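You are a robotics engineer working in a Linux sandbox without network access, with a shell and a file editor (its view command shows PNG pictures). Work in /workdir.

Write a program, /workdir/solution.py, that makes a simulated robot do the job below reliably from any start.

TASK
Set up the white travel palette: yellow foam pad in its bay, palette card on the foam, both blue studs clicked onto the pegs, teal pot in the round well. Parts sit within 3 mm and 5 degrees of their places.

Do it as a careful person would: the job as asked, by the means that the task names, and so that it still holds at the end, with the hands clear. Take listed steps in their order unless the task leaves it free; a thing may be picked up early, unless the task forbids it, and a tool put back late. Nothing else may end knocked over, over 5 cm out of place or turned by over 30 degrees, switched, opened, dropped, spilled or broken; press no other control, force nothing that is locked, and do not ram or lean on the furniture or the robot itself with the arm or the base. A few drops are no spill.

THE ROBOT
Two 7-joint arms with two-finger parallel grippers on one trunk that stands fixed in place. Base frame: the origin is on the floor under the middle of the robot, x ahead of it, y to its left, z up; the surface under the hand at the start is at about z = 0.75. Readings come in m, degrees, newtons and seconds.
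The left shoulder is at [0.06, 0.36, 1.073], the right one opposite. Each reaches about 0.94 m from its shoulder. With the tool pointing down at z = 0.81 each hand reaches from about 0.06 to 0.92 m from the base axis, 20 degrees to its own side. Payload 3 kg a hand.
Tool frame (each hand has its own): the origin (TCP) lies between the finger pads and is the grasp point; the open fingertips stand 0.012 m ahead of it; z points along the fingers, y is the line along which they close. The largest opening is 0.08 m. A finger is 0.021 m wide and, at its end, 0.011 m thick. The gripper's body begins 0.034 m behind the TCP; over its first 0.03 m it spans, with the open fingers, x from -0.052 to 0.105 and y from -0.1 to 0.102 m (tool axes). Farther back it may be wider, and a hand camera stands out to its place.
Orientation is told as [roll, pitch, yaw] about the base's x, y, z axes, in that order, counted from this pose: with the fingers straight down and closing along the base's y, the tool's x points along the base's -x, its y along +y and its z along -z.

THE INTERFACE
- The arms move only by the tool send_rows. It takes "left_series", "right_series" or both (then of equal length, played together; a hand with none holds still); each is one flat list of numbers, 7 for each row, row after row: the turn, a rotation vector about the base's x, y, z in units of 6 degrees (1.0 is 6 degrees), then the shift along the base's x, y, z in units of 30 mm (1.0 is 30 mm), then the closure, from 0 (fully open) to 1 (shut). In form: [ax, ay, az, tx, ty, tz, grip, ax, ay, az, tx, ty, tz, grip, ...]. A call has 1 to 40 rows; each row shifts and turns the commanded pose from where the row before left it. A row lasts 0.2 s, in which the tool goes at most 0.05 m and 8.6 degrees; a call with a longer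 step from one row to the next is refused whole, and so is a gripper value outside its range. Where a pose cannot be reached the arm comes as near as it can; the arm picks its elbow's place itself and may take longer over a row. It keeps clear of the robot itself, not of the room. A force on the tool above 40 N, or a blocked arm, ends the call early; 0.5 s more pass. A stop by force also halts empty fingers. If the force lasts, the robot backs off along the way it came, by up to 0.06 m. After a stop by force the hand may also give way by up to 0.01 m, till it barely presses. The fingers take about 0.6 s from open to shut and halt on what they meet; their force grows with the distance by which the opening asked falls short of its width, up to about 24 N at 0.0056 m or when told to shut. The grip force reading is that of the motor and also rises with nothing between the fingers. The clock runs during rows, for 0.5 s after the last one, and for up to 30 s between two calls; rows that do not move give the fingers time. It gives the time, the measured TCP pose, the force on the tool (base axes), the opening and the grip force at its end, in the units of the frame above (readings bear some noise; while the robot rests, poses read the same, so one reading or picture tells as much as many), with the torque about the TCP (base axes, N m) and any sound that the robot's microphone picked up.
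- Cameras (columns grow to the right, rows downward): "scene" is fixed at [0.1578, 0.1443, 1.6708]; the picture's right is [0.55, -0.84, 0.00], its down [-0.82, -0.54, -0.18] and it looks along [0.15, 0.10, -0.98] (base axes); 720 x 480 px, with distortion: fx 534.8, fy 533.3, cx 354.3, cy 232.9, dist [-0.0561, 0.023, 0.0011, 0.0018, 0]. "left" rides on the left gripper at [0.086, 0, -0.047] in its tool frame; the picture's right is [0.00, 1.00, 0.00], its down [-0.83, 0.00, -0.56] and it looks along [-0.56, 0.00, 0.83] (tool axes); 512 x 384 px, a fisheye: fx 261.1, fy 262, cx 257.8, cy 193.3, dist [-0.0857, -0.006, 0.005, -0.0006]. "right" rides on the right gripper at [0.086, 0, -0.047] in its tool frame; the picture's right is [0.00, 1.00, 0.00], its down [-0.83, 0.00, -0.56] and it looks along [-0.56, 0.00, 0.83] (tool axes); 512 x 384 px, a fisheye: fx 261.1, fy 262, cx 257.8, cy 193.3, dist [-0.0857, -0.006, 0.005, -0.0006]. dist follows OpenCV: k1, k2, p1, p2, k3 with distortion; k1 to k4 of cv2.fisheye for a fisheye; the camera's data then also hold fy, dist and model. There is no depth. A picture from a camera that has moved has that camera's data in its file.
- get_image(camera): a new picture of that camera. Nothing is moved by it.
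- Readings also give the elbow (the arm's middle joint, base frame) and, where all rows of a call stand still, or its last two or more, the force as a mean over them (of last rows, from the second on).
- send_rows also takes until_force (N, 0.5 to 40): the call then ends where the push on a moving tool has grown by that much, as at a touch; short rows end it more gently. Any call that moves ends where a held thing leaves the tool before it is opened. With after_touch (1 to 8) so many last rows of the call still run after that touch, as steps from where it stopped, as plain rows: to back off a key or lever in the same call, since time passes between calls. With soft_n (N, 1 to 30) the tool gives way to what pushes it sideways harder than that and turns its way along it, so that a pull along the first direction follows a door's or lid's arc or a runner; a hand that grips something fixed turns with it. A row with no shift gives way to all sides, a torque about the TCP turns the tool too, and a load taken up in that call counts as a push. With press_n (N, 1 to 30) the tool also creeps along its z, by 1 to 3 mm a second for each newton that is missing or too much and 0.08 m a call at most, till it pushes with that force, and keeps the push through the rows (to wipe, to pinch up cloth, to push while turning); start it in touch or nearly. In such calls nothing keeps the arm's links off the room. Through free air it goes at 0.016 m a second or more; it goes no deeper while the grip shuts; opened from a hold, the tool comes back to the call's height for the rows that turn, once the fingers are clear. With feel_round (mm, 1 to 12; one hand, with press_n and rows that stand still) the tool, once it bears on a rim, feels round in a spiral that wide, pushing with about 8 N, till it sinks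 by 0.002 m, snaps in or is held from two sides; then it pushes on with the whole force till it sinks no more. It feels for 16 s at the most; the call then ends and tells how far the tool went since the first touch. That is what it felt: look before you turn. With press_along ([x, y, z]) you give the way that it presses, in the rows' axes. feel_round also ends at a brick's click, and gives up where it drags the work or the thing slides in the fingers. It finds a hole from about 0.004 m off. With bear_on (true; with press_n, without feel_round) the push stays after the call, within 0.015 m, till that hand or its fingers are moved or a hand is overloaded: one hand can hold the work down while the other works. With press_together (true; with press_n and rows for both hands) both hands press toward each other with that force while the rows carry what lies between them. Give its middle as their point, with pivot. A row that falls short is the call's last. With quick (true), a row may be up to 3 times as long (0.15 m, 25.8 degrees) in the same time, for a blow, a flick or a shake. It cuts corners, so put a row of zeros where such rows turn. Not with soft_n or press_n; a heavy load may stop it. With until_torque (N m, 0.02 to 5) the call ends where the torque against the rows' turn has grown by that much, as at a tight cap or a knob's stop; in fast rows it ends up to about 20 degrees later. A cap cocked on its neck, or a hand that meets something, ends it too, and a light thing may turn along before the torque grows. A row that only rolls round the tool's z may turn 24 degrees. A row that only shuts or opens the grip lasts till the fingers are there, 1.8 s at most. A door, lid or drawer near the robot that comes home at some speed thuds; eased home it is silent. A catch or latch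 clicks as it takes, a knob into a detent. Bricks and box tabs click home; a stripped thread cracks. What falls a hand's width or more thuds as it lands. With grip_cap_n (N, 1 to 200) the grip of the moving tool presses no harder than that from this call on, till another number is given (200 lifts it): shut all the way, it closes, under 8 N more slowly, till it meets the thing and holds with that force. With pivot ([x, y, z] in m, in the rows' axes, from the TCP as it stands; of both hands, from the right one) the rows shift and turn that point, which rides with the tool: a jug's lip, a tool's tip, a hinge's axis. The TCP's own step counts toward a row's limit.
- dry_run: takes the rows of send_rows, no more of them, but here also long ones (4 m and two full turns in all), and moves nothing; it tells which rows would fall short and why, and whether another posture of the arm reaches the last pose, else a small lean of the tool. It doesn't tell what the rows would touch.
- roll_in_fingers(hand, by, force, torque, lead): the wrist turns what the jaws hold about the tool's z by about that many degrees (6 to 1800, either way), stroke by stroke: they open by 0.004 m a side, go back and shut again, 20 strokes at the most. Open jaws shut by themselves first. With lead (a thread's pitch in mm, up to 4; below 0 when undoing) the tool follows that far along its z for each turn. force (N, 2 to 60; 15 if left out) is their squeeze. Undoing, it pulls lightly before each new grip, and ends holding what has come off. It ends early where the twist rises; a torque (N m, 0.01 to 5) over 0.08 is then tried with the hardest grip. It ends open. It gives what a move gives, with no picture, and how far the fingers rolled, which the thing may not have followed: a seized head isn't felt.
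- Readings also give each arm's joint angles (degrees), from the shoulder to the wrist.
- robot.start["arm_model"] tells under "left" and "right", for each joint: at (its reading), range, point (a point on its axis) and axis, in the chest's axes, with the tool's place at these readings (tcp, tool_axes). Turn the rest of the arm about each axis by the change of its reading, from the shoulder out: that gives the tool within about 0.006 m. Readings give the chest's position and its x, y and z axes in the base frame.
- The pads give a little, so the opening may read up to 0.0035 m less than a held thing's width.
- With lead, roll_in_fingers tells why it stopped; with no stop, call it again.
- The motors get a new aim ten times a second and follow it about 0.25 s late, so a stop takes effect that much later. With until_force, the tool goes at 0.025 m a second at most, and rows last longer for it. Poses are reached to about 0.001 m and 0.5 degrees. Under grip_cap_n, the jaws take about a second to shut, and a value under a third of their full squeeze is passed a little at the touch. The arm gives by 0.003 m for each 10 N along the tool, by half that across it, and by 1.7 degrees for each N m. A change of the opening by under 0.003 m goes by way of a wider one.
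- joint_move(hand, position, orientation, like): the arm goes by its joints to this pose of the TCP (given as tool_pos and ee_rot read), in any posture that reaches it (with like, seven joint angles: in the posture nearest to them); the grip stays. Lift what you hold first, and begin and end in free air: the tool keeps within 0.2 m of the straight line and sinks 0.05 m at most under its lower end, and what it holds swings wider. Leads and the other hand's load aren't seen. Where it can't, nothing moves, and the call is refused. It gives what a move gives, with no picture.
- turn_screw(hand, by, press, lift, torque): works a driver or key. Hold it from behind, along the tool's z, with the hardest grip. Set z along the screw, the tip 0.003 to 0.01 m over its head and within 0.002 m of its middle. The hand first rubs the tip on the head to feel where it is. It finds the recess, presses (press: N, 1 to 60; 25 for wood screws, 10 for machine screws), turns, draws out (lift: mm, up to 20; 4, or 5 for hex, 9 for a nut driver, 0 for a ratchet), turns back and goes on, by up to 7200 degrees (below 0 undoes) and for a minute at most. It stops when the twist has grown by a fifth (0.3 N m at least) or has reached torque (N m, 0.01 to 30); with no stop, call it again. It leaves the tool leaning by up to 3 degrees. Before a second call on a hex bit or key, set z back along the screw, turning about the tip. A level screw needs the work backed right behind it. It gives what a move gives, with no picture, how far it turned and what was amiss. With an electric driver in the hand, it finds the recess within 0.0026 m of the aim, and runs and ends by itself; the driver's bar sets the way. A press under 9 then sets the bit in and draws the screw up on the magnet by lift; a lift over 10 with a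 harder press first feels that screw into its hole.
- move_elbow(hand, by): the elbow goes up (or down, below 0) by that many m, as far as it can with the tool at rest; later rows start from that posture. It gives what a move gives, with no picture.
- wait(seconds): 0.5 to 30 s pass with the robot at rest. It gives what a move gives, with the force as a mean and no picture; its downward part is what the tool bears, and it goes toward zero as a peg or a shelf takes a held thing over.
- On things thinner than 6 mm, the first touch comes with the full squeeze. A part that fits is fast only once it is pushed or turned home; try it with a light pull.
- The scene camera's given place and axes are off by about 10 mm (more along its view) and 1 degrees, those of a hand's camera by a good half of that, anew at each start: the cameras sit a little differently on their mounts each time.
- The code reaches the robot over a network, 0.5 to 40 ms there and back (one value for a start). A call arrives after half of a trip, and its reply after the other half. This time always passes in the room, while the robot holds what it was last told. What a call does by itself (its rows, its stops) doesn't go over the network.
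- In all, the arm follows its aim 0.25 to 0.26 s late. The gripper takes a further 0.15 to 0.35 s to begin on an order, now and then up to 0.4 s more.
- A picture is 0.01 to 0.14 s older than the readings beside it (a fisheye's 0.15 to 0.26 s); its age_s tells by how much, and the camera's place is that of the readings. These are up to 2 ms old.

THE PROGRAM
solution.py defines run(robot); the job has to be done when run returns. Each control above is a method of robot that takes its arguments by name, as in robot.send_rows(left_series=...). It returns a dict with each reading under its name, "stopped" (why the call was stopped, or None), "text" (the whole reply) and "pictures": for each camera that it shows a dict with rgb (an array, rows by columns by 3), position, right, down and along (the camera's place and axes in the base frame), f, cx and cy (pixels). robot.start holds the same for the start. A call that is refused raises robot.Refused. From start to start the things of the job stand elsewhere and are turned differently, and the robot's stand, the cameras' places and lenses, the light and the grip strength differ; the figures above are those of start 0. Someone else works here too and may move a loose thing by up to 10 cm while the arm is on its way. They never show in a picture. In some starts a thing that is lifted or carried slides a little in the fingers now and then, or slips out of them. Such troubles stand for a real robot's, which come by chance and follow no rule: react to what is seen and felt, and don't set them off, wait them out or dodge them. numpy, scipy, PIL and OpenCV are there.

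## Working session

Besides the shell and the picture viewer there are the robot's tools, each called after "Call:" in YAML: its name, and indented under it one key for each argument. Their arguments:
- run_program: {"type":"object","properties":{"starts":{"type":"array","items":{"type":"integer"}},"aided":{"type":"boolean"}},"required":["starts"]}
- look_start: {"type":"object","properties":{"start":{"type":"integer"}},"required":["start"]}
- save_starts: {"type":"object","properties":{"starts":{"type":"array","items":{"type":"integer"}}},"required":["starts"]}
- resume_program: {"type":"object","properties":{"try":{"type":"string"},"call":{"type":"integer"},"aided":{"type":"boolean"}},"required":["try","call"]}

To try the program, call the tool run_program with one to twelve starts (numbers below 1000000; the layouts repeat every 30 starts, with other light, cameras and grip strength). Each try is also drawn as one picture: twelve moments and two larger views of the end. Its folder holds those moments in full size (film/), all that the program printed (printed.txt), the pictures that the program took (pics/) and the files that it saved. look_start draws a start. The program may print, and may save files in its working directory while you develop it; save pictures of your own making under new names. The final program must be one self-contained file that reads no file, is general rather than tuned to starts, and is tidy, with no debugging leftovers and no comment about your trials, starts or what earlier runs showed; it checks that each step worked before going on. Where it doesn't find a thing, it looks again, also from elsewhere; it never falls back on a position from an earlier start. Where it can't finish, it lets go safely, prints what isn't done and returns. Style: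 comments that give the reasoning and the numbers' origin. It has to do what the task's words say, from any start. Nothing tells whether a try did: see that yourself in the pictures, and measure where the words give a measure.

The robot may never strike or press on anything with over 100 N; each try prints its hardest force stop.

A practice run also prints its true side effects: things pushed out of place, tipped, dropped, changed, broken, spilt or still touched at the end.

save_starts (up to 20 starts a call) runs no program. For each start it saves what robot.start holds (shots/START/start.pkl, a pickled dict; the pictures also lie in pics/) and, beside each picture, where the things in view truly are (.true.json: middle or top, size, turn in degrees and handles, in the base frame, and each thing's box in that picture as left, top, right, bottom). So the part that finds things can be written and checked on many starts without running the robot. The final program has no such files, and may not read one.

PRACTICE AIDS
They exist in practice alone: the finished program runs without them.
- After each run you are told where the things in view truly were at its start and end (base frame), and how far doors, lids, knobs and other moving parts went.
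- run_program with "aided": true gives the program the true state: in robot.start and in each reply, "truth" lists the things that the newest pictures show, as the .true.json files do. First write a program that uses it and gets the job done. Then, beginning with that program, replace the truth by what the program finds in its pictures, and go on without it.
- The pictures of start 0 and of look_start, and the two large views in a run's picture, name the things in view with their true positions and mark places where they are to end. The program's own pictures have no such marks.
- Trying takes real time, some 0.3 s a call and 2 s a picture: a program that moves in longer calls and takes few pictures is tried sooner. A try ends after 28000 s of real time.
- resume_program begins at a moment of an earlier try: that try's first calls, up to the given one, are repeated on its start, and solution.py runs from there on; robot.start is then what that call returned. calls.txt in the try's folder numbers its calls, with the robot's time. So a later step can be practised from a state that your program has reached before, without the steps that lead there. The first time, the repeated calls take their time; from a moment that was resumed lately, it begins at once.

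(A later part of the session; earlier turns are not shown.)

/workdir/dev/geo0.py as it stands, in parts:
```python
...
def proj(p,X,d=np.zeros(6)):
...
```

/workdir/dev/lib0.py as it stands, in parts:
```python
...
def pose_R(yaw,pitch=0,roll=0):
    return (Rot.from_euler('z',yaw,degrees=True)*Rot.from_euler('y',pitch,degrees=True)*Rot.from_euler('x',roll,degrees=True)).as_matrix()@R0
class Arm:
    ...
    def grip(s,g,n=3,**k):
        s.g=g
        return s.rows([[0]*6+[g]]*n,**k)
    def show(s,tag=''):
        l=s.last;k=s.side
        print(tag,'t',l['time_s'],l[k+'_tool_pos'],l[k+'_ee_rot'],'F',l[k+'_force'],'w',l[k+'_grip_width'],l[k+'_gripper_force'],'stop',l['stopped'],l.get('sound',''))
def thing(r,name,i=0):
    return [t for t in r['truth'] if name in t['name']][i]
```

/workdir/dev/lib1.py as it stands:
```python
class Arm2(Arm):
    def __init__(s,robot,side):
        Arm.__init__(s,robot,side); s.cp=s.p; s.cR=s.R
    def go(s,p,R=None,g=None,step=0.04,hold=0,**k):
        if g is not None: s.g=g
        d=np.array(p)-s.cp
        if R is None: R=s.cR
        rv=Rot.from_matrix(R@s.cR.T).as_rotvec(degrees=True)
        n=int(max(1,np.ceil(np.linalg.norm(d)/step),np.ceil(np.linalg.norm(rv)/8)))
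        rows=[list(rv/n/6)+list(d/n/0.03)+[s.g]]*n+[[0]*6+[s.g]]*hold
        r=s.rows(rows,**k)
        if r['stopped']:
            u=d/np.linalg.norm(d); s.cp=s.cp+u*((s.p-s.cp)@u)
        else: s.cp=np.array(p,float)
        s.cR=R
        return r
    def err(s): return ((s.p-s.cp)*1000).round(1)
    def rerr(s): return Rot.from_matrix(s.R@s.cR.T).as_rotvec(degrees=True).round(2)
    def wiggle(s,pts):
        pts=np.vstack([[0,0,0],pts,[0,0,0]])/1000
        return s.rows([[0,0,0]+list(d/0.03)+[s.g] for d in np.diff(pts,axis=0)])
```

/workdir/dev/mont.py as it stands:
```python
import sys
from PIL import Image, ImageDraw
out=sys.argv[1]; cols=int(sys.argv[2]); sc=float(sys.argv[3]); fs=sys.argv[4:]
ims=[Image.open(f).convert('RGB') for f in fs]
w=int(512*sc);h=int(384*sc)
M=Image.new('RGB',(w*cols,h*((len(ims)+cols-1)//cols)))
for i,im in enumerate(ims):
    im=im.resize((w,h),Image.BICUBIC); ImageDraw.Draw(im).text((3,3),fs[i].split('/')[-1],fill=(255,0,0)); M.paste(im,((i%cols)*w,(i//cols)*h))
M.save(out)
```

Call:
run_program:
  starts: [4]

```text
start 4: the program ran to its end; ended at 137 s after 112 calls; force stops 0; side effects: none; picture: runs/006_start4/film.png
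truly, at the start (base frame, m): travel palette middle [0.363, 0.104, 0.761], turned -82.0 degrees; yellow foam pad middle [0.441, 0.434, 0.761], turned 42.0 degrees; palette card middle [0.484, 0.215, 0.75], turned 81.0 degrees; teal water pot middle [0.472, 0.102, 0.765], turned 9.0 degrees; blue press stud middle [0.373, 0.258, 0.757], turned -54.0 degrees; blue press stud middle [0.387, -0.054, 0.757], turned 170.0 degrees; model wall middle [0.675, -0.038, 0.77], turned -66.0 degrees; model barrel middle [0.578, -0.062, 0.77], turned -90.0 degrees; model tower middle [0.705, 0.055, 0.788], turned -90.0 degrees; model pillar middle [0.71, -0.125, 0.779], turned -65.0 degrees; work mat middle [0.645, -0.04, 0.751], turned -90.0 degrees; model altar middle [0.615, 0.04, 0.766], turned -118.0 degrees; model crate middle [0.6, -0.135, 0.767], turned -78.0 degrees; pad rest middle [0.406, 0.348, 0.757], turned -94.0 degrees; bottle cap middle [0.595, -0.315, 0.808], turned -82.0 degrees; round battlement middle [0.19, 0.578, 0.749], turned 0.0 degrees
truly, at the end (base frame, m): travel palette middle [0.363, 0.104, 0.761], turned -82.0 degrees; yellow foam pad middle [0.441, 0.434, 0.761], turned 42.0 degrees; palette card middle [0.484, 0.215, 0.75], turned 81.0 degrees; teal water pot middle [0.472, 0.102, 0.765], turned 9.0 degrees; blue press stud middle [0.373, 0.258, 0.757], turned -54.0 degrees; blue press stud middle [0.387, -0.054, 0.757], turned 170.0 degrees; model barrel middle [0.578, -0.062, 0.77], turned -90.0 degrees; model altar middle [0.615, 0.04, 0.766], turned -118.0 degrees; model crate middle [0.6, -0.135, 0.767], turned -78.0 degrees; pad rest middle [0.406, 0.348, 0.757], turned -94.0 degrees; work mat middle [0.645, -0.04, 0.751], turned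 -90.0 degrees; model tower middle [0.705, 0.055, 0.788], turned -90.0 degrees; model wall middle [0.675, -0.038, 0.77], turned -66.0 degrees; model pillar middle [0.71, -0.125, 0.779], turned -65.0 degrees; palette lid middle [0.65, 0.315, 0.756], turned -89.0 degrees; light flesh paint bottle middle [0.595, -0.315, 0.784], turned -82.0 degrees
truly, parts that move: top desk drawer unit drawer slides from 0 (shut) to 315 (open) mm: 0 at the start, 0 to 0 on the way, 0 at the end
0 [-1.5 -2.6  2.2] [-0.4 -1.5  0.5] [-0.4 -1.4  0.7] [-0.4 -1.4  0.7] [-0.4 -1.4  0.7] [-0.1 -0.  -0. ]
   servo [ 0.7  0.  -0.5] [-0.5 -0.1  0.5] [ 0.  -0.1 -0.1] [-0.1 -0.1 -0.2]
   down  [ 0.   0.8 -2.1] [ 0.9  0.9 -5. ] [ 0.8  1.6 -7.4] [ 0.8  1.3 -8.7]
1 [1.8 1.3 1. ] [ 0.6  1.2 -0.8] [ 0.6  1.1 -0.7] [ 0.8 -0.  -1.2] [ 1.6  0.1 -1.3] [-0.1  0.1 -0. ]
   servo [0.2 0.1 0.2] [0.2 0.2 0.1] [0.2 0.1 0.1] [0.2 0.2 0.1]
   down  [-0.8 -1.1 -1.8] [-0.9 -0.2 -4.5] [-0.8 -0.2 -5.6] [-0.   0.3 -8.2]
2 [ 1.   1.2 -1.2] [ 0.2  0.1 -0.8] [ 0.3  0.2 -0.8] [ 0.3  0.2 -0.8] [ 0.3  0.2 -0.8] [-0.1 -0.  -0. ]
   servo [ 0.3  0.2 -0.8] [-0.6 -0.2 -0.8] [ 0.6 -1.3  0.2] [ 0.4 -0.1  0.2]
   down  [ 0.2  1.  -1.6] [ 0.5  0.  -4.1] [ 0.3 -0.1 -6.2] [ 0.4  0.2 -7.7]
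3 [-2.4 -1.8 -0.1] [ 0.3 -0.3 -2.6] [ 1.4 -0.1 -1.5] [ 0.9 -0.1 -1. ] [ 0.9 -0.  -1.5] [-0.1 -0.  -0. ]
   servo [ 1.  -0.2 -0.3] [ 0.7 -0.   0.5] [-1.  -0.3 -0.2] [-1.6 -0.4  0.9]
   down  [-0.3  0.4 -2.1] [-1.2  0.1 -5.5] [-0.7 -0.1 -6.9] [-0.7  0.8 -9.3]
0 [-0.7  1.3 -2.3] [ 1.4 -0.8 -1.1] [ 1.3 -0.6 -1.2] [ 1.3 -0.6 -1.2] [ 1.3 -0.6 -1.2] [-0.1 -0.  -0. ]
   servo [ 0.1 -0.9 -1.2] [-0.   1.4 -0.2] [-0.   0.3  0. ] [-0.   0.5  0. ]
   down  [-0.7 -0.2 -1.4] [-0.9 -1.3 -3.5] [ 0.1  0.1 -6.3] [-0.8 -0.4 -7.5]
1 [ 0.7  0.9 -1.4] [ 0.1  1.8 -1.7] [ 0.4  0.6 -1.3] [ 0.4 -0.4 -3. ] [-0.6 -0.5 -1.4] [-0.1 -0.  -0. ]
   servo [-0.4 -0.5 -0.4] [ 0.5 -0.3 -0.3] [-0.4 -0.3  0.6] [-0.6 -0.4 -0.8]
   down  [ 0.3  0.5 -2. ] [ 1.5  0.6 -4.8] [ 1.7  0.8 -6.7] [ 1.7  0.9 -8.7]
2 [-1.  -0.3 -2.6] [-0.5 -0.  -2.3] [-0.5  0.1 -2.2] [-0.6  0.1 -2.2] [-0.6  0.1 -2.2] [-0.1 -0.  -0. ]
   servo [ 1.2 -0.5 -0.9] [-0.8  0.5  0.1] [0.5 0.7 0.2] [ 0.6 -0.9 -0.8]
   down  [-0.1  0.3 -2.1] [-0.2  0.3 -4.5] [-0.2 -0.7 -6.7] [ 0.1 -0.  -8.4]
3 [-2.4 -2.4 -4. ] [ 0.6 -0.3 -1.9] [ 0.3 -0.3 -3.1] [ 0.2 -0.2 -2.7] [-0.1  0.1 -2.3] [-0.1 -0.  -0. ]
   servo [ 0.2 -0.2 -1.1] [ 0.3 -0.3 -0.1] [ 0.3 -0.3 -0.2] [-0.5 -0.2  0.6]
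   down  [-0.9 -0.2 -1.3] [-1.  -0.3 -3.7] [-0.3  1.1 -6. ] [-0.2  0.8 -7.1]
 t 132.6 [0.4294, -0.0727, 1.0297] [-0.2, -55.8, 90.2] F [0.0, -1.0, -0.5] w 0.08 0.0 stop None 
end
```

```bash
cd /workdir; cat > dev/t3.py <<'E'
import sys; sys.path.insert(0,'dev')
from geo0 import *
S=pickle.load(open('runs/006_start4/shots.pkl','rb'))
out=[]
for k,(l,r) in enumerate(S):
    p=r['pictures']['right']
    R=Rot.from_euler('xyz',l['left_ee_rot'],degrees=True).as_matrix()@np.diag([-1,1,-1.]); t=np.array(l['left_tool_pos'])
    u,v=np.meshgrid(np.arange(-.14,.14,.0004),np.arange(-.2,.04,.0004))
    X=np.stack([u,0*u,v] if k==0 else [0*u,u,v],-1)@R.T+t
    uv=proj(p,X).astype(np.float32); o=cv2.remap(p['rgb'],uv[...,0],uv[...,1],cv2.INTER_CUBIC)
    for x in range(0,700,50): cv2.line(o,(x,0),(x,600),(255,0,0) if x==350 else (255,150,150),1)
    for y in range(0,600,50): cv2.line(o,(0,y),(700,y),(255,0,0) if y==500 else (255,150,150),1)
    out.append(o)
cv2.imwrite('dev/v.png',np.hstack(out)[...,::-1])
E
python3 dev/t3.py
```

```text
(no output)
```

View /workdir/dev/v.png

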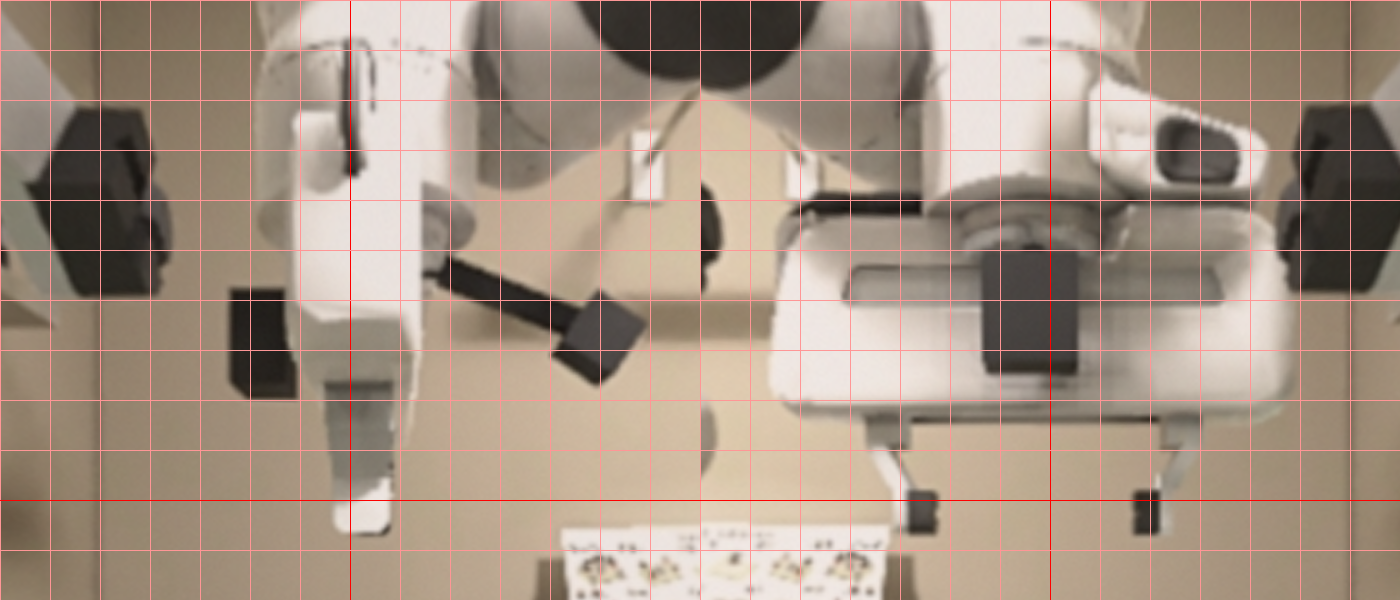

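```bash
cd /workdir; cat > dev/e4.py <<'E'
def run(robot):
    L=Arm2(robot,'left'); Rr=Arm2(robot,'right')
    Rr.go([0.45,-0.35,1.05])
    Z=np.array([0,0,1.])
    def servo(p,tol=0.0004):
        for k in range(7):
            e=p-L.p
            if np.linalg.norm(e[:2])<tol and abs(e[2])<0.0007: break
            L.go(L.cp+e*0.6)
    def tr(n,i=0):
        return thing(robot.start,n,i)
    def rep(tag):
        r=robot.get_image(camera='left')
        print(tag,[(t['name'][-5:],t['centre'],t['yaw'],t['tilt']) for t in r['truth'] if any(w in t['name'] for w in ('travel','foam','card','stud','pot'))])
    pal=tr('travel'); c=np.array(pal['centre']); c[2]=0.75; a=np.radians(pal['yaw']); U=np.array([np.cos(a),np.sin(a),0])
    def pick(p,yaw,z,cap,w=0.08):
        p=np.array([p[0],p[1],z]); R=pose_R(yaw)
        L.go([*L.cp[:2],0.84]); L.go([*p[:2],0.84],R,g=1-w/0.08); L.go(p+Z*0.015); servo(p+Z*0.015)
        L.go(L.cp-Z*0.015,step=0.003,until_force=3); L.show('down')
        L.grip(1,3,grip_cap_n=cap); L.show('closed'); q=L.p
        L.go(L.cp+Z*0.06,step=0.02); rep('lifted'); return q-p
    def place(p,yaw,z,w,depth=0.008,f=3):
        p=np.array([p[0],p[1],z]); R=pose_R(yaw)
        L.go([*p[:2],0.83],R); L.go(p+Z*0.004); servo(p+Z*0.004); rep('above')
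        L.go(L.cp-Z*depth,step=0.002,until_force=f); L.show('placed'); print(((L.p-p)*1000).round(1))
    def release(w):
        L.grip(1-w/0.08,3); L.show('open'); L.go(L.cp+Z*0.07,step=0.02); rep('after')
    f=tr('foam'); o=pick(f['centre'],f['yaw'],0.765,12)
    place(c-U*0.0223,pal['yaw'],0.7765+0.002,0.064); release(0.064)
    f=tr('card'); o=pick(f['centre'],f['yaw']-180,0.7755,12)
    place(c-U*0.0223,pal['yaw'],0.7765,0.064); release(0.064)
    for i,u in enumerate((-0.0868,0.0422)):
        f=tr('stud',i); o=pick(f['centre'],0,0.766,200,0.05)
        place(c+U*u+o*[1,0,0],0,0.766+0.023,0.04,0.016,f=4)
        for k in range(8):
            L.go(L.cp-Z*0.001,hold=2); L.show('  push'); 
            if 'sound' in L.last['text'] or 'click' in L.last['text']: print([x for x in L.last['text'].split('\n') if 'click' in x or 'sound' in x], [k for k in L.last if 'left' not in k and 'right' not in k])
            if L.last['left_force'][2]>22: break
        L.go(L.cp+(L.p-L.cp)*Z+Z*0.001,hold=2); L.show('relax')
        release(0.04)
    f=tr('pot'); o=pick(f['centre'],0,0.778,15,0.06)
    place(c+U*0.0787+o*[1,0,0],0,0.778+0.0145,0.05,0.016); release(0.05)
    L.go(c+Z*0.12,pose_R(0,10)); rep('final')
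    print('end')
E
cat dev/lib0.py dev/lib1.py dev/e4.py > solution.py
```

```text
(no output)
```

Call:
run_program:
  starts: [20]
  aided: true

```text
start 20: the program ran to its end; ended at 141 s after 136 calls; force stops 0; side effects: none; picture: runs/007_start20/film.png
truly, at the start (base frame, m): travel palette middle [0.59, 0.219, 0.761], turned -81.0 degrees; yellow foam pad middle [0.72, 0.288, 0.753], turned 2.0 degrees; palette card middle [0.61, 0.455, 0.764], turned 107.0 degrees; teal water pot middle [0.58, 0.033, 0.765], turned -133.0 degrees; blue press stud middle [0.706, 0.141, 0.757], turned -91.0 degrees; blue press stud middle [0.744, 0.363, 0.757], turned -66.0 degrees; round battlement middle [0.44, 0.628, 0.749], turned 0.0 degrees; blue capped turret middle [0.364, 0.69, 0.761], turned 0.0 degrees; short castle wall middle [0.442, 0.728, 0.761], turned 94.0 degrees; pad rest middle [0.636, 0.414, 0.757], turned -98.0 degrees; gate pier middle [0.368, 0.76, 0.767], turned 7.0 degrees; model barrel middle [0.828, -0.012, 0.77], turned -90.0 degrees; castle base middle [0.19, 0.695, 0.752], turned 0.0 degrees; model crate middle [0.85, -0.085, 0.767], turned -78.0 degrees
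truly, at the end (base frame, m): travel palette middle [0.59, 0.218, 0.761], turned -81.0 degrees; yellow foam pad middle [0.586, 0.24, 0.761], turned -81.0 degrees; palette card middle [0.587, 0.239, 0.764], turned 99.0 degrees; teal water pot middle [0.603, 0.139, 0.771], turned -135.0 degrees; blue press stud middle [0.577, 0.303, 0.772], turned -90.0 degrees; blue press stud middle [0.597, 0.177, 0.772], turned -65.0 degrees; pad rest middle [0.637, 0.412, 0.757], turned -101.0 degrees; model altar middle [0.865, 0.09, 0.766], turned -118.0 degrees; model barrel middle [0.828, -0.012, 0.77], turned -90.0 degrees; top desk drawer unit drawer middle [0.698, 0.31, 0.537], slid to 0.0 (shut 0.0, open 0.315); palette lid middle [0.9, 0.365, 0.756], turned -89.0 degrees; work mat middle [0.895, 0.01, 0.751], turned -90.0 degrees; model tower middle [0.955, 0.105, 0.788], turned -90.0 degrees; model crate middle [0.85, -0.085, 0.767], turned -78.0 degrees
truly, parts that move: top desk drawer unit drawer slides from 0 (shut) to 315 (open) mm: 0 at the start, 0 to 0 on the way, 0 at the end; second desk drawer unit drawer slides from 0 (shut) to 315 (open) mm: 0 at the start, 0 to 0 on the way, 0 at the end
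0.1774, 0.7812] [0.0, 0.1, -0.1] F [-2.4, 2.5, 6.7] w 0.023 34.9 stop None 
  push t 113.7 [0.5956, 0.1774, 0.7812] [0.0, 0.1, -0.1] F [-2.9, 1.8, 9.4] w 0.023 34.7 stop None 
  push t 114.8 [0.5956, 0.1774, 0.7812] [0.0, 0.1, -0.1] F [-4.2, 2.3, 11.5] w 0.023 35.1 stop None 
  push t 115.9 [0.5956, 0.1774, 0.7812] [0.1, 0.0, -0.1] F [-5.7, 2.9, 14.9] w 0.023 35.0 stop None 
relax t 117.1 [0.5967, 0.1766, 0.7835] [0.0, 0.1, -0.1] F [-1.0, -0.7, -0.7] w 0.023 35.1 stop None 
open t 118.6 [0.5965, 0.1766, 0.7834] [0.0, 0.1, -0.1] F [-0.9, -0.2, -0.3] w 0.0399 0.0 stop None 
after [('lette', [0.59, 0.218, 0.761], -81.0, 0), ('m pad', [0.586, 0.24, 0.761], -81.0, 0), (' card', [0.587, 0.239, 0.764], 99.0, 0), ('r pot', [0.58, 0.033, 0.765], -133.0, 0), (' stud', [0.577, 0.303, 0.772], -90.0, 0), (' stud', [0.597, 0.176, 0.773], -65.0, 0)]
down t 126.1 [0.579, 0.0335, 0.7793] [0.0, 0.1, -0.1] F [-0.3, -0.2, 0.4] w 0.0597 0.2 stop None 
closed t 128.8 [0.5789, 0.0335, 0.7793] [0.0, 0.1, -0.1] F [0.2, 1.1, 0.4] w 0.0312 13.6 stop None 
lifted [('lette', [0.59, 0.218, 0.761], -81.0, 0), ('m pad', [0.586, 0.24, 0.761], -81.0, 0), (' card', [0.587, 0.239, 0.764], 99.0, 0), ('r pot', [0.579, 0.035, 0.824], -133.0, 0), (' stud', [0.577, 0.303, 0.772], -90.0, 0), (' stud', [0.597, 0.176, 0.773], -65.0, 0)]
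above [('lette', [0.59, 0.218, 0.761], -81.0, 0), ('m pad', [0.586, 0.24, 0.761], -81.0, 0), (' card', [0.587, 0.239, 0.764], 99.0, 0), ('r pot', [0.602, 0.141, 0.783], -133.0, 0), (' stud', [0.577, 0.303, 0.772], -90.0, 0), (' stud', [0.597, 0.176, 0.773], -65.0, 0)]
placed t 137.0 [0.6009, 0.1417, 0.7912] [0.0, 0.1, -0.1] F [-0.4, 0.5, -0.7] w 0.0312 14.3 stop stopped in row 5 (left hand): the force on the tool changed by as much as was asked; the commanded pose now lies on the row's line, as far along as the tool got 
[-0.3  0.4 -1.3]
open t 138.5 [0.6009, 0.1417, 0.7912] [0.0, 0.1, -0.1] F [-0.6, 1.1, -0.9] w 0.0502 0.1 stop None 
after [('lette', [0.59, 0.218, 0.761], -81.0, 0), ('m pad', [0.586, 0.24, 0.761], -81.0, 0), (' card', [0.587, 0.239, 0.764], 99.0, 0), ('r pot', [0.603, 0.139, 0.771], -135.0, 0), (' stud', [0.577, 0.303, 0.772], -90.0, 0), (' stud', [0.597, 0.177, 0.772], -65.0, 0)]
final [('lette', [0.59, 0.218, 0.761], -81.0, 0), ('m pad', [0.586, 0.24, 0.761], -81.0, 0), (' card', [0.587, 0.239, 0.764], 99.0, 0), ('r pot', [0.603, 0.139, 0.771], -135.0, 0), (' stud', [0.577, 0.303, 0.772], -90.0, 0), (' stud', [0.597, 0.177, 0.772], -65.0, 0)]
end
```

```bash
cd /workdir; d=$(ls -d runs/*/ | tail -1); cat $d/printed.txt | sed 's/stopped in row.*asked.*/TOUCH/' | cut -c1-300 | head -48; ls $d/pics | grep png | tr '\n' ' '
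```

```text
down t 13.8 [0.7193, 0.2877, 0.7643] [-0.1, -0.1, 1.9] F [0.1, 0.0, 0.3] w 0.08 0.1 stop None 
closed t 17.1 [0.7193, 0.2877, 0.7644] [-0.1, -0.1, 1.9] F [0.1, 0.0, 0.3] w 0.0542 9.8 stop None 
lifted [('lette', [0.59, 0.219, 0.761], -81.0, 0), ('m pad', [0.719, 0.289, 0.812], 2.0, 0), (' card', [0.61, 0.455, 0.764], 107.0, 0), ('r pot', [0.58, 0.033, 0.765], -133.0, 0), (' stud', [0.706, 0.141, 0.757], -91.0, 0), (' stud', [0.744, 0.363, 0.757], -66.0, 0)]
above [('lette', [0.59, 0.219, 0.761], -81.0, 0), ('m pad', [0.586, 0.241, 0.772], -81.0, 0), (' card', [0.61, 0.455, 0.764], 107.0, 0), ('r pot', [0.58, 0.033, 0.765], -133.0, 0), (' stud', [0.706, 0.141, 0.757], -91.0, 0), (' stud', [0.744, 0.363, 0.757], -66.0, 0)]
placed t 29.1 [0.5853, 0.2415, 0.7765] [0.0, 0.0, -80.9] F [-0.1, 1.0, 0.6] w 0.0542 10.0 stop TOUCH
[-1.2  0.5 -2. ]
open t 30.6 [0.5848, 0.2417, 0.7766] [0.0, 0.0, -80.8] F [-0.8, 0.8, -0.4] w 0.0643 0.0 stop None 
after [('lette', [0.59, 0.219, 0.761], -81.0, 0), ('m pad', [0.585, 0.241, 0.761], -81.0, 0), (' card', [0.61, 0.455, 0.764], 107.0, 0), ('r pot', [0.58, 0.033, 0.765], -133.0, 0), (' stud', [0.706, 0.141, 0.757], -91.0, 0), (' stud', [0.744, 0.363, 0.757], -66.0, 0)]
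down t 36.9 [0.6097, 0.4552, 0.7758] [0.1, 0.1, -73.2] F [-0.5, -0.3, 0.1] w 0.0801 0.0 stop None 
closed t 40.0 [0.6097, 0.4551, 0.7758] [0.1, 0.1, -73.2] F [-1.1, 0.2, -0.1] w 0.0533 10.0 stop None 
lifted [('lette', [0.59, 0.219, 0.761], -81.0, 0), ('m pad', [0.585, 0.241, 0.761], -81.0, 0), (' card', [0.61, 0.454, 0.826], 107.0, 0), ('r pot', [0.58, 0.033, 0.765], -133.0, 0), (' stud', [0.706, 0.141, 0.757], -91.0, 0), (' stud', [0.744, 0.363, 0.757], -66.0, 0)]
above [('lette', [0.59, 0.219, 0.761], -81.0, 0), ('m pad', [0.585, 0.241, 0.761], -81.0, 0), (' card', [0.587, 0.24, 0.769], 99.0, 0), ('r pot', [0.58, 0.033, 0.765], -133.0, 0), (' stud', [0.706, 0.141, 0.757], -91.0, 0), (' stud', [0.744, 0.363, 0.757], -66.0, 0)]
placed t 48.2 [0.5858, 0.2407, 0.7765] [-0.1, 0.0, -81.2] F [0.6, -0.9, 0.4] w 0.0533 9.6 stop TOUCH
[-0.7 -0.3  0. ]
open t 49.7 [0.5858, 0.2407, 0.7765] [0.0, 0.0, -81.2] F [-0.4, -0.8, -0.4] w 0.0644 0.2 stop None 
after [('lette', [0.59, 0.219, 0.761], -81.0, 0), ('m pad', [0.585, 0.241, 0.761], -81.0, 0), (' card', [0.586, 0.24, 0.764], 99.0, 0), ('r pot', [0.58, 0.033, 0.765], -133.0, 0), (' stud', [0.706, 0.141, 0.757], -91.0, 0), (' stud', [0.744, 0.363, 0.757], -66.0, 0)]
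down t 66.2 [0.7047, 0.1414, 0.7656] [0.0, 0.3, -0.1] F [0.3, 0.0, 0.3] w 0.0499 0.0 stop None 
closed t 67.7 [0.7054, 0.141, 0.7658] [0.0, 0.3, -0.1] F [-0.4, -0.7, 0.0] w 0.023 35.4 stop None 
lifted [('lette', [0.59, 0.219, 0.761], -81.0, 0), ('m pad', [0.585, 0.241, 0.761], -81.0, 0), (' card', [0.586, 0.24, 0.764], 99.0, 0), ('r pot', [0.58, 0.033, 0.765], -133.0, 0), (' stud', [0.705, 0.143, 0.817], -91.0, 0), (' stud', [0.744, 0.363, 0.757], -66.0, 0)]
above [('lette', [0.59, 0.219, 0.761], -81.0, 0), ('m pad', [0.585, 0.241, 0.761], -81.0, 0), (' card', [0.586, 0.24, 0.764], 99.0, 0), ('r pot', [0.58, 0.033, 0.765], -133.0, 0), (' stud', [0.576, 0.304, 0.785], -91.0, 0), (' stud', [0.744, 0.363, 0.757], -66.0, 0)]
placed t 75.8 [0.5761, 0.3042, 0.7867] [-0.1, 0.0, -0.1] F [0.0, -0.2, -0.3] w 0.023 34.8 stop TOUCH
[ 0.3 -0.5 -2.3]
  push t 76.9 [0.5762, 0.3049, 0.7867] [-0.2, 0.1, -0.1] F [-0.6, -1.7, 2.1] w 0.023 35.6 stop None 
  push t 78.0 [0.5758, 0.3043, 0.7848] [-0.2, 0.0, -0.2] F [1.0, -2.9, 0.4] w 0.023 34.9 stop None 
  push t 79.1 [0.5758, 0.3043, 0.7834] [-0.1, 0.1, -0.1] F [-0.4, -1.3, -1.2] w 0.023 35.3 stop None 
  push t 80.2 [0.5763, 0.3038, 0.7833] [-0.1, 0.1, -0.1] F [-1.4, 0.6, 0.0] w 0.023 34.8 stop None 
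  push t 81.3 [0.5757, 0.3042, 0.7818] [-0.1, 0.0, -0.1] F [0.2, -0.8, -0.4] w 0.023 35.2 stop None 
  push t 82.4 [0.5752, 0.3042, 0.7805] [-0.1, 0.1, -0.1] F [-1.3, -1.3, 0.3] w 0.023 35.2 stop None 
  push t 83.5 [0.5762, 0.3044, 0.7807] [-0.1, 0.1, -0.2] F [-3.5, -0.4, 3.2] w 0.023 35.0 stop None 
  push t 84.6 [0.5762, 0.3044, 0.7807] [0.0, 0.1, -0.1] F [-4.6, 0.9, 4.8] w 0.023 35.3 stop None 
relax t 85.7 [0.5766, 0.3044, 0.7807] [0.0, 0.1, -0.1] F [-2.2, 1.9, 0.5] w 0.023 34.9 stop None 
open t 87.0 [0.5759, 0.3034, 0.7806] [0.0, 0.1, -0.1] F [-0.3, -0.1, 0.8] w 0.0398 0.0 stop None 
after [('lette', [0.59, 0.219, 0.761], -81.0, 0), ('m pad', [0.586, 0.241, 0.761], -81.0, 0), (' card', [0.586, 0.24, 0.764], 99.0, 0), ('r pot', [0.58, 0.033, 0.765], -133.0, 0), (' stud', [0.577, 0.304, 0.772], -90.0, 0), (' stud', [0.744, 0.363, 0.757], -66.0, 0)]
down t 98.2 [0.7436, 0.3624, 0.7661] [0.0, 0.1, -0.1] F [-0.3, -0.7, -0.6] w 0.05 0.0 stop None 
closed t 99.7 [0.7436, 0.3624, 0.7662] [0.0, 0.1, -0.1] F [0.0, -0.1, -0.7] w 0.023 34.7 stop None 
lifted [('lette', [0.59, 0.219, 0.761], -81.0, 0), ('m pad', [0.586, 0.241, 0.761], -81.0, 0), (' card', [0.586, 0.24, 0.764], 99.0, 0), ('r pot', [0.58, 0.033, 0.765], -133.0, 0), (' stud', [0.577, 0.304, 0.772], -90.0, 0), (' stud', [0.743, 0.363, 0.815], -66.0, 0)]
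above [('lette', [0.59, 0.219, 0.761], -81.0, 0), ('m pad', [0.586, 0.241, 0.761], -81.0, 0), (' card', [0.586, 0.24, 0.764], 99.0, 0), ('r pot', [0.58, 0.033, 0.765], -133.0, 0), (' stud', [0.577, 0.304, 0.772], -90.0, 0), (' stud', [0.597, 0.178, 0.784], -66.0, 0)]
placed t 107.0 [0.5959, 0.1775, 0.7812] [0.0, 0.1, -0.1] F [0.7, -0.6, -0.7] w 0.023 35.4 stop TOUCH
[-0.3  0.2 -7.8]
  push t 108.1 [0.5959, 0.1775, 0.7812] [0.0, 0.1, -0.1] F [0.7, 0.0, 0.0] w 0.023 34.7 stop None 
  push t 109.2 [0.5956, 0.1774, 0.7812] [0.0, 0.1, -0.1] F [1.5, 1.4, -0.7] w 0.023 35.2 stop None 
  push t 110.3 [0.5956, 0.1774, 0.7812] [0.0, 0.1, -0.1] F [0.6, 2.9, 2.5] w 0.023 34.5 stop None 
  push t 111.5 [0.5956, 0.1774, 0.7812] [0.0, 0.0, -0.1] F [0.9, 2.5, 4.3] w 0.023 35.2 stop None 
  push t 112.5 [0.5956, 0.1774, 0.7812] [0.0, 0.1, -0.1] F [-2.4, 2.5, 6.7] w 0.023 34.9 stop None 
  push t 113.7 [0.5956, 0.1774, 0.7812] [0.0, 0.1, -0.1] F [-2.9, 1.8, 9.4] w 0.023 34.7 stop None 
  push t 114.8 [0.5956, 0.1774, 0.7812] [0.0, 0.1, -0.1] F [-4.2, 2.3, 11.5] w 0.023 35.1 stop None 
  push t 115.9 [0.5956, 0.1774, 0.7812] [0.1, 0.0, -0.1] F [-5.7, 2.9, 14.9] w 0.023 35.0 stop None 
relax t 117.1 [0.5967, 0.1766, 0.7835] [0.0, 0.1, -0.1] F [-1.0, -0.7, -0.7] w 0.023 35.1 stop None 
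000_left.png 000_right.png 000_scene.png 018_left.png 029_left.png 034_left.png 043_left.png 051_left.png 056_left.png 073_left.png 081_left.png 096_left.png 113_left.png 118_left.png 134_left.png 144_left.png 152_left.png 157_left.png 159_left.png 
```

```bash
cd /workdir/runs/007_start20/pics; python3 ../../../dev/mont.py /workdir/dev/v.png 3 1.1 029_left.png 034_left.png 056_left.png 081_left.png 152_left.png 159_left.png; sed -n '60,75p' ../calls.txt
```

```text
60 68.8 s send_rows
61 68.8 s get_image
62 70.5 s send_rows
63 71.2 s send_rows
64 71.9 s send_rows
65 72.6 s send_rows
66 73.3 s send_rows
67 74.0 s send_rows
68 74.0 s get_image
69 75.8 s send_rows
70 76.9 s send_rows
71 78.0 s send_rows
72 79.1 s send_rows
73 80.2 s send_rows
74 81.3 s send_rows
75 82.4 s send_rows
```

View /workdir/dev/v.png

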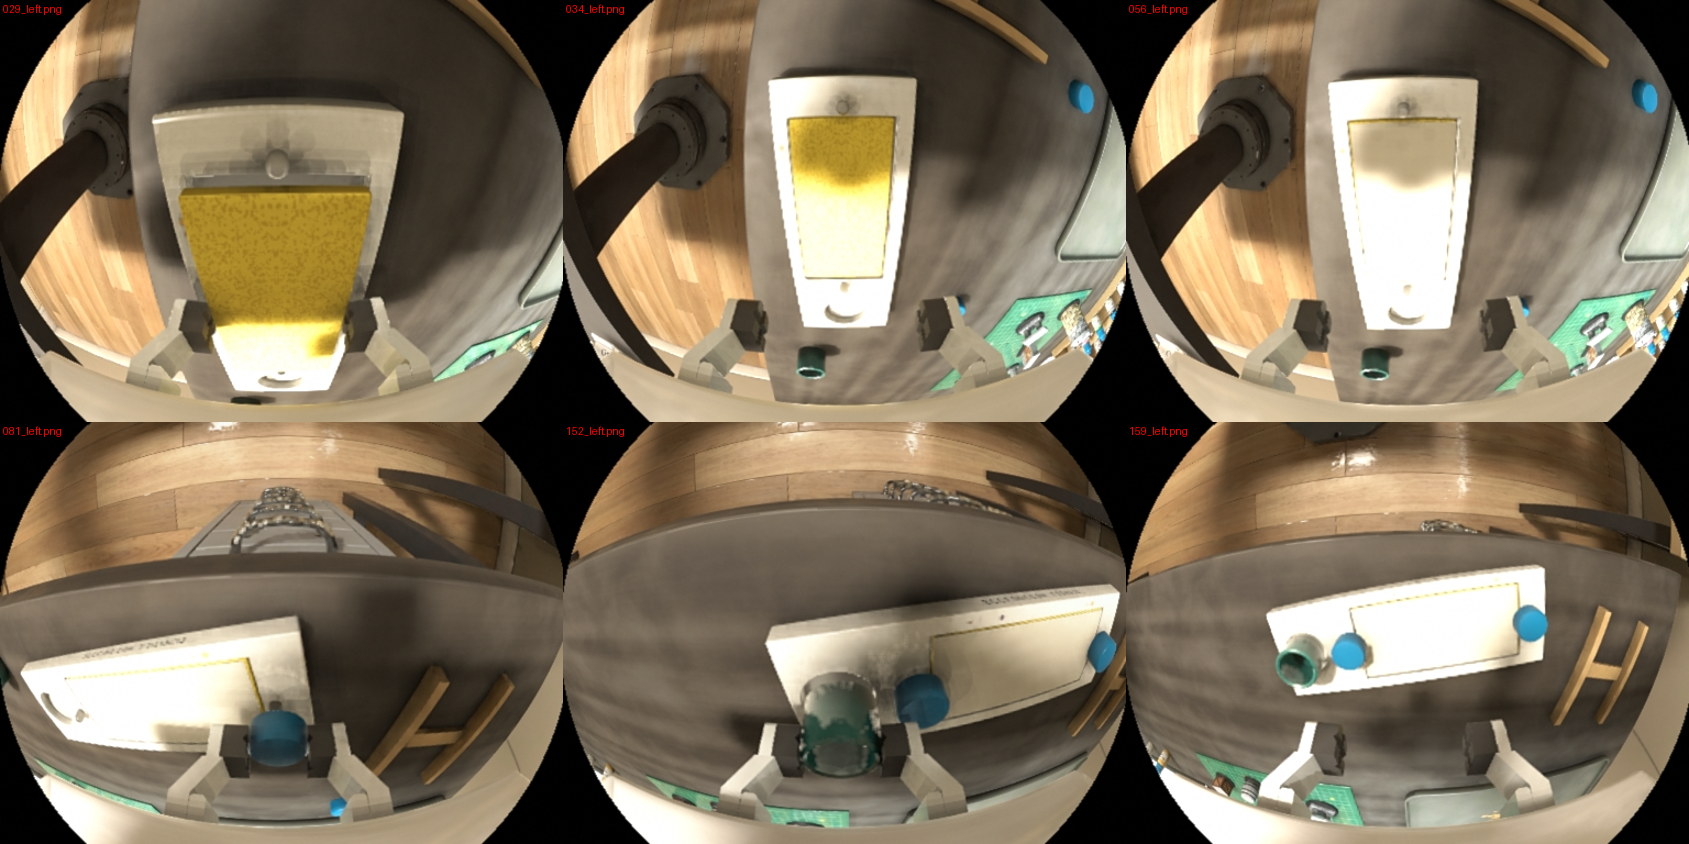

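```bash
cd /workdir; cat > dev/e5.py <<'E'
def run(robot):
    robot.start.update(robot.wait(seconds=0.5))
    L=Arm2(robot,'left'); L.g=1
    Z=np.array([0,0,1.])
    def sh(t):
        l=L.last
        print(t,l['left_tool_pos'],l['left_force'],l['left_grip_width'],{k:v for k,v in l.items() if not any(w in k for w in('left','right','chest','truth','text','pict','time'))},[(t['centre']) for t in l['truth'] if 'stud' in t['name'] or 'travel' in t['name']][:2])
    for k in range(26):
        L.go(L.cp-Z*0.001,hold=2); sh('push')
        if L.last['left_force'][2]>30: break
    for k in range(16):
        L.go(L.cp+Z*0.001,hold=2); 
        if k>7: sh('pull')
        if L.last['left_force'][2]<-6: break
    r=robot.get_image(camera='left'); L.last['truth']=r['truth']; sh('x')
    print('end')
E
cat dev/lib0.py dev/lib1.py dev/e5.py > solution.py
```

```text
(no output)
```

Call:
resume_program:
  try: "007_start20"
  call: 68
  aided: true

```text
start 20: the program ran to its end; ended at 119 s after 44 calls; force stops 1, the hardest at 40 N; side effects: tp stud0 is still touched; picture: runs/008_start20/film.png
truly, at the start (base frame, m): travel palette middle [0.59, 0.219, 0.761], turned -81.0 degrees; yellow foam pad middle [0.72, 0.288, 0.753], turned 2.0 degrees; palette card middle [0.61, 0.455, 0.764], turned 107.0 degrees; teal water pot middle [0.58, 0.033, 0.765], turned -133.0 degrees; blue press stud middle [0.706, 0.141, 0.757], turned -91.0 degrees; blue press stud middle [0.744, 0.363, 0.757], turned -66.0 degrees; round battlement middle [0.44, 0.628, 0.749], turned 0.0 degrees; blue capped turret middle [0.364, 0.69, 0.761], turned 0.0 degrees; short castle wall middle [0.442, 0.728, 0.761], turned 94.0 degrees; pad rest middle [0.636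, 0.414, 0.757], turned -98.0 degrees; gate pier middle [0.368, 0.76, 0.767], turned 7.0 degrees; model barrel middle [0.828, -0.012, 0.77], turned -90.0 degrees; castle base middle [0.19, 0.695, 0.752], turned 0.0 degrees; model crate middle [0.85, -0.085, 0.767], turned -78.0 degrees
truly, at the end (base frame, m): travel palette middle [0.589, 0.22, 0.761], turned -81.0 degrees; yellow foam pad middle [0.585, 0.243, 0.761], turned -81.0 degrees; palette card middle [0.585, 0.242, 0.764], turned 99.0 degrees; teal water pot middle [0.58, 0.033, 0.765], turned -133.0 degrees; blue press stud middle [0.576, 0.305, 0.778], turned -95.0 degrees; blue press stud middle [0.744, 0.363, 0.757], turned -66.0 degrees; pad rest middle [0.636, 0.411, 0.757], turned -101.0 degrees; top desk drawer unit drawer middle [0.698, 0.31, 0.537], slid to 0.0 (shut 0.0, open 0.315); palette lid middle [0.9, 0.365, 0.756], turned -89.0 degrees; round battlement middle [0.44, 0.628, 0.749], turned 0.0 degrees; model altar middle [0.865, 0.09, 0.766], turned -118.0 degrees; second desk drawer unit drawer middle [0.698, 0.31, 0.441], slid to 0.0 (shut 0.0, open 0.315); model barrel middle [0.828, -0.012, 0.77], turned -90.0 degrees; model tower middle [0.955, 0.105, 0.788], turned -90.0 degrees; work mat middle [0.895, 0.01, 0.751], turned -90.0 degrees; blue capped turret middle [0.364, 0.69, 0.761], turned 0.0 degrees
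truly, parts that move: top desk drawer unit drawer slides from 0 (shut) to 315 (open) mm: 0 at the start, 0 to 0 on the way, 0 at the end; second desk drawer unit drawer slides from 0 (shut) to 315 (open) mm: 0 at the start, 0 to 0 on the way, 0 at the end
ps so far': '1, the hardest at 40 N'} [[0.59, 0.219, 0.761], [0.577, 0.304, 0.772]]
push [0.5761, 0.3046, 0.7804] [-8.9, -0.9, 20.1] 0.023 {'stopped': None, 'stops so far': '1, the hardest at 40 N'} [[0.59, 0.219, 0.761], [0.577, 0.304, 0.772]]
push [0.5761, 0.3046, 0.7803] [-8.4, 0.3, 21.9] 0.023 {'stopped': None, 'stops so far': '1, the hardest at 40 N'} [[0.59, 0.219, 0.761], [0.577, 0.304, 0.772]]
push [0.5767, 0.3045, 0.7792] [-7.3, -0.1, 21.6] 0.023 {'stopped': None, 'stops so far': '1, the hardest at 40 N'} [[0.59, 0.219, 0.761], [0.577, 0.304, 0.772]]
push [0.5768, 0.3045, 0.779] [-5.9, -0.2, 21.8] 0.023 {'stopped': None, 'stops so far': '1, the hardest at 40 N'} [[0.59, 0.219, 0.761], [0.577, 0.304, 0.772]]
push [0.5772, 0.3045, 0.7776] [-5.4, 0.0, 22.1] 0.023 {'stopped': None, 'stops so far': '1, the hardest at 40 N'} [[0.59, 0.219, 0.761], [0.577, 0.304, 0.772]]
push [0.5772, 0.3045, 0.7776] [-6.9, 0.9, 25.3] 0.023 {'stopped': None, 'stops so far': '1, the hardest at 40 N'} [[0.59, 0.219, 0.761], [0.577, 0.304, 0.772]]
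pull [0.576, 0.3049, 0.7777] [1.9, -2.3, 0.8] 0.023 {'stopped': None, 'stops so far': '1, the hardest at 40 N'} [[0.59, 0.22, 0.761], [0.576, 0.305, 0.772]]
pull [0.576, 0.3049, 0.7777] [-0.4, 0.0, -0.2] 0.023 {'stopped': None, 'stops so far': '1, the hardest at 40 N'} [[0.59, 0.22, 0.761], [0.576, 0.305, 0.772]]
pull [0.5759, 0.3049, 0.7779] [-0.4, -1.1, -2.9] 0.023 {'stopped': None, 'stops so far': '1, the hardest at 40 N'} [[0.589, 0.22, 0.761], [0.576, 0.305, 0.772]]
pull [0.5751, 0.3057, 0.7791] [-0.1, -0.1, -2.9] 0.023 {'stopped': None, 'stops so far': '1, the hardest at 40 N'} [[0.589, 0.221, 0.762], [0.575, 0.306, 0.773]]
pull [0.5757, 0.3054, 0.7791] [0.0, 0.4, -2.6] 0.023 {'stopped': None, 'stops so far': '1, the hardest at 40 N'} [[0.589, 0.22, 0.762], [0.576, 0.305, 0.773]]
pull [0.5761, 0.305, 0.7815] [-1.6, 0.1, -0.8] 0.0229 {'stopped': None, 'heard': 'pop', 'stops so far': '1, the hardest at 40 N'} [[0.589, 0.22, 0.761], [0.576, 0.305, 0.776]]
pull [0.5763, 0.305, 0.7827] [-0.1, -0.2, 0.4] 0.0229 {'stopped': None, 'stops so far': '1, the hardest at 40 N'} [[0.589, 0.22, 0.761], [0.576, 0.305, 0.777]]
pull [0.5763, 0.3053, 0.7834] [0.5, 0.3, -0.2] 0.0229 {'stopped': None, 'stops so far': '1, the hardest at 40 N'} [[0.589, 0.22, 0.761], [0.576, 0.305, 0.778]]
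x [0.5763, 0.3053, 0.7834] [0.5, 0.3, -0.2] 0.0229 {'stopped': None, 'stops so far': '1, the hardest at 40 N'} [[0.589, 0.22, 0.761], [0.576, 0.305, 0.778]]
end
```

```bash
cd /workdir; d=$(ls -d runs/*/ | tail -1); cat $d/printed.txt | cut -c1-200 | head -26
```

```text
push [0.5754, 0.3056, 0.7918] [0.2, 0.1, -0.5] 0.023 {'stopped': None, 'stops so far': '1, the hardest at 40 N'} [[0.59, 0.219, 0.761], [0.577, 0.306, 0.783]]
push [0.5752, 0.3057, 0.7909] [-0.5, -0.6, 0.7] 0.023 {'stopped': None, 'stops so far': '1, the hardest at 40 N'} [[0.59, 0.219, 0.761], [0.577, 0.306, 0.782]]
push [0.5747, 0.3063, 0.7898] [-0.3, 0.7, -0.7] 0.023 {'stopped': None, 'stops so far': '1, the hardest at 40 N'} [[0.59, 0.219, 0.761], [0.576, 0.306, 0.781]]
push [0.5751, 0.3056, 0.7888] [0.3, 0.5, -0.1] 0.023 {'stopped': None, 'stops so far': '1, the hardest at 40 N'} [[0.59, 0.219, 0.761], [0.577, 0.306, 0.78]]
push [0.5762, 0.305, 0.7885] [0.6, 0.4, 2.2] 0.023 {'stopped': None, 'stops so far': '1, the hardest at 40 N'} [[0.59, 0.219, 0.761], [0.578, 0.305, 0.78]]
push [0.5752, 0.3048, 0.787] [-1.8, -1.6, 1.2] 0.023 {'stopped': None, 'stops so far': '1, the hardest at 40 N'} [[0.59, 0.219, 0.761], [0.577, 0.305, 0.778]]
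push [0.5748, 0.3044, 0.785] [-0.7, -1.9, -0.6] 0.023 {'stopped': None, 'stops so far': '1, the hardest at 40 N'} [[0.59, 0.219, 0.761], [0.576, 0.304, 0.776]]
push [0.5749, 0.3045, 0.785] [-0.6, -2.1, 0.0] 0.023 {'stopped': None, 'stops so far': '1, the hardest at 40 N'} [[0.59, 0.219, 0.761], [0.576, 0.304, 0.776]]
push [0.5755, 0.3043, 0.7833] [-0.4, -1.1, -0.4] 0.023 {'stopped': None, 'stops so far': '1, the hardest at 40 N'} [[0.59, 0.219, 0.761], [0.577, 0.304, 0.774]]
push [0.5756, 0.3043, 0.782] [-0.7, -0.4, -0.7] 0.023 {'stopped': None, 'stops so far': '1, the hardest at 40 N'} [[0.59, 0.219, 0.761], [0.577, 0.304, 0.773]]
push [0.5754, 0.3044, 0.7808] [-2.6, -1.4, -0.3] 0.023 {'stopped': None, 'heard': 'snap', 'stops so far': '1, the hardest at 40 N'} [[0.59, 0.219, 0.761], [0.577, 0.304, 0.772]]
push [0.5754, 0.3044, 0.7808] [-1.5, -1.2, 2.0] 0.023 {'stopped': None, 'stops so far': '1, the hardest at 40 N'} [[0.59, 0.219, 0.761], [0.577, 0.304, 0.772]]
push [0.5755, 0.3045, 0.7808] [-3.6, -2.3, 6.4] 0.023 {'stopped': None, 'stops so far': '1, the hardest at 40 N'} [[0.59, 0.219, 0.761], [0.577, 0.304, 0.772]]
push [0.5755, 0.3045, 0.7808] [-2.1, -0.9, 5.6] 0.023 {'stopped': None, 'stops so far': '1, the hardest at 40 N'} [[0.59, 0.219, 0.761], [0.577, 0.304, 0.772]]
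push [0.5755, 0.3045, 0.7808] [-2.6, -0.4, 6.4] 0.023 {'stopped': None, 'stops so far': '1, the hardest at 40 N'} [[0.59, 0.219, 0.761], [0.577, 0.304, 0.772]]
push [0.5756, 0.3045, 0.7808] [-3.2, -0.5, 8.6] 0.023 {'stopped': None, 'stops so far': '1, the hardest at 40 N'} [[0.59, 0.219, 0.761], [0.577, 0.304, 0.772]]
push [0.5756, 0.3045, 0.7808] [-4.9, 0.1, 11.9] 0.023 {'stopped': None, 'stops so far': '1, the hardest at 40 N'} [[0.59, 0.219, 0.761], [0.577, 0.304, 0.772]]
push [0.5756, 0.3045, 0.7808] [-4.1, -1.8, 13.7] 0.023 {'stopped': None, 'stops so far': '1, the hardest at 40 N'} [[0.59, 0.219, 0.761], [0.577, 0.304, 0.772]]
push [0.5757, 0.3045, 0.7807] [-7.0, 1.2, 17.6] 0.023 {'stopped': None, 'stops so far': '1, the hardest at 40 N'} [[0.59, 0.219, 0.761], [0.577, 0.304, 0.772]]
push [0.5757, 0.3045, 0.7807] [-5.9, -0.7, 18.3] 0.023 {'stopped': None, 'stops so far': '1, the hardest at 40 N'} [[0.59, 0.219, 0.761], [0.577, 0.304, 0.772]]
push [0.5761, 0.3046, 0.7804] [-8.9, -0.9, 20.1] 0.023 {'stopped': None, 'stops so far': '1, the hardest at 40 N'} [[0.59, 0.219, 0.761], [0.577, 0.304, 0.772]]
push [0.5761, 0.3046, 0.7803] [-8.4, 0.3, 21.9] 0.023 {'stopped': None, 'stops so far': '1, the hardest at 40 N'} [[0.59, 0.219, 0.761], [0.577, 0.304, 0.772]]
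push [0.5767, 0.3045, 0.7792] [-7.3, -0.1, 21.6] 0.023 {'stopped': None, 'stops so far': '1, the hardest at 40 N'} [[0.59, 0.219, 0.761], [0.577, 0.304, 0.772]]
push [0.5768, 0.3045, 0.779] [-5.9, -0.2, 21.8] 0.023 {'stopped': None, 'stops so far': '1, the hardest at 40 N'} [[0.59, 0.219, 0.761], [0.577, 0.304, 0.772]]
push [0.5772, 0.3045, 0.7776] [-5.4, 0.0, 22.1] 0.023 {'stopped': None, 'stops so far': '1, the hardest at 40 N'} [[0.59, 0.219, 0.761], [0.577, 0.304, 0.772]]
push [0.5772, 0.3045, 0.7776] [-6.9, 0.9, 25.3] 0.023 {'stopped': None, 'stops so far': '1, the hardest at 40 N'} [[0.59, 0.219, 0.761], [0.577, 0.304, 0.772]]
```

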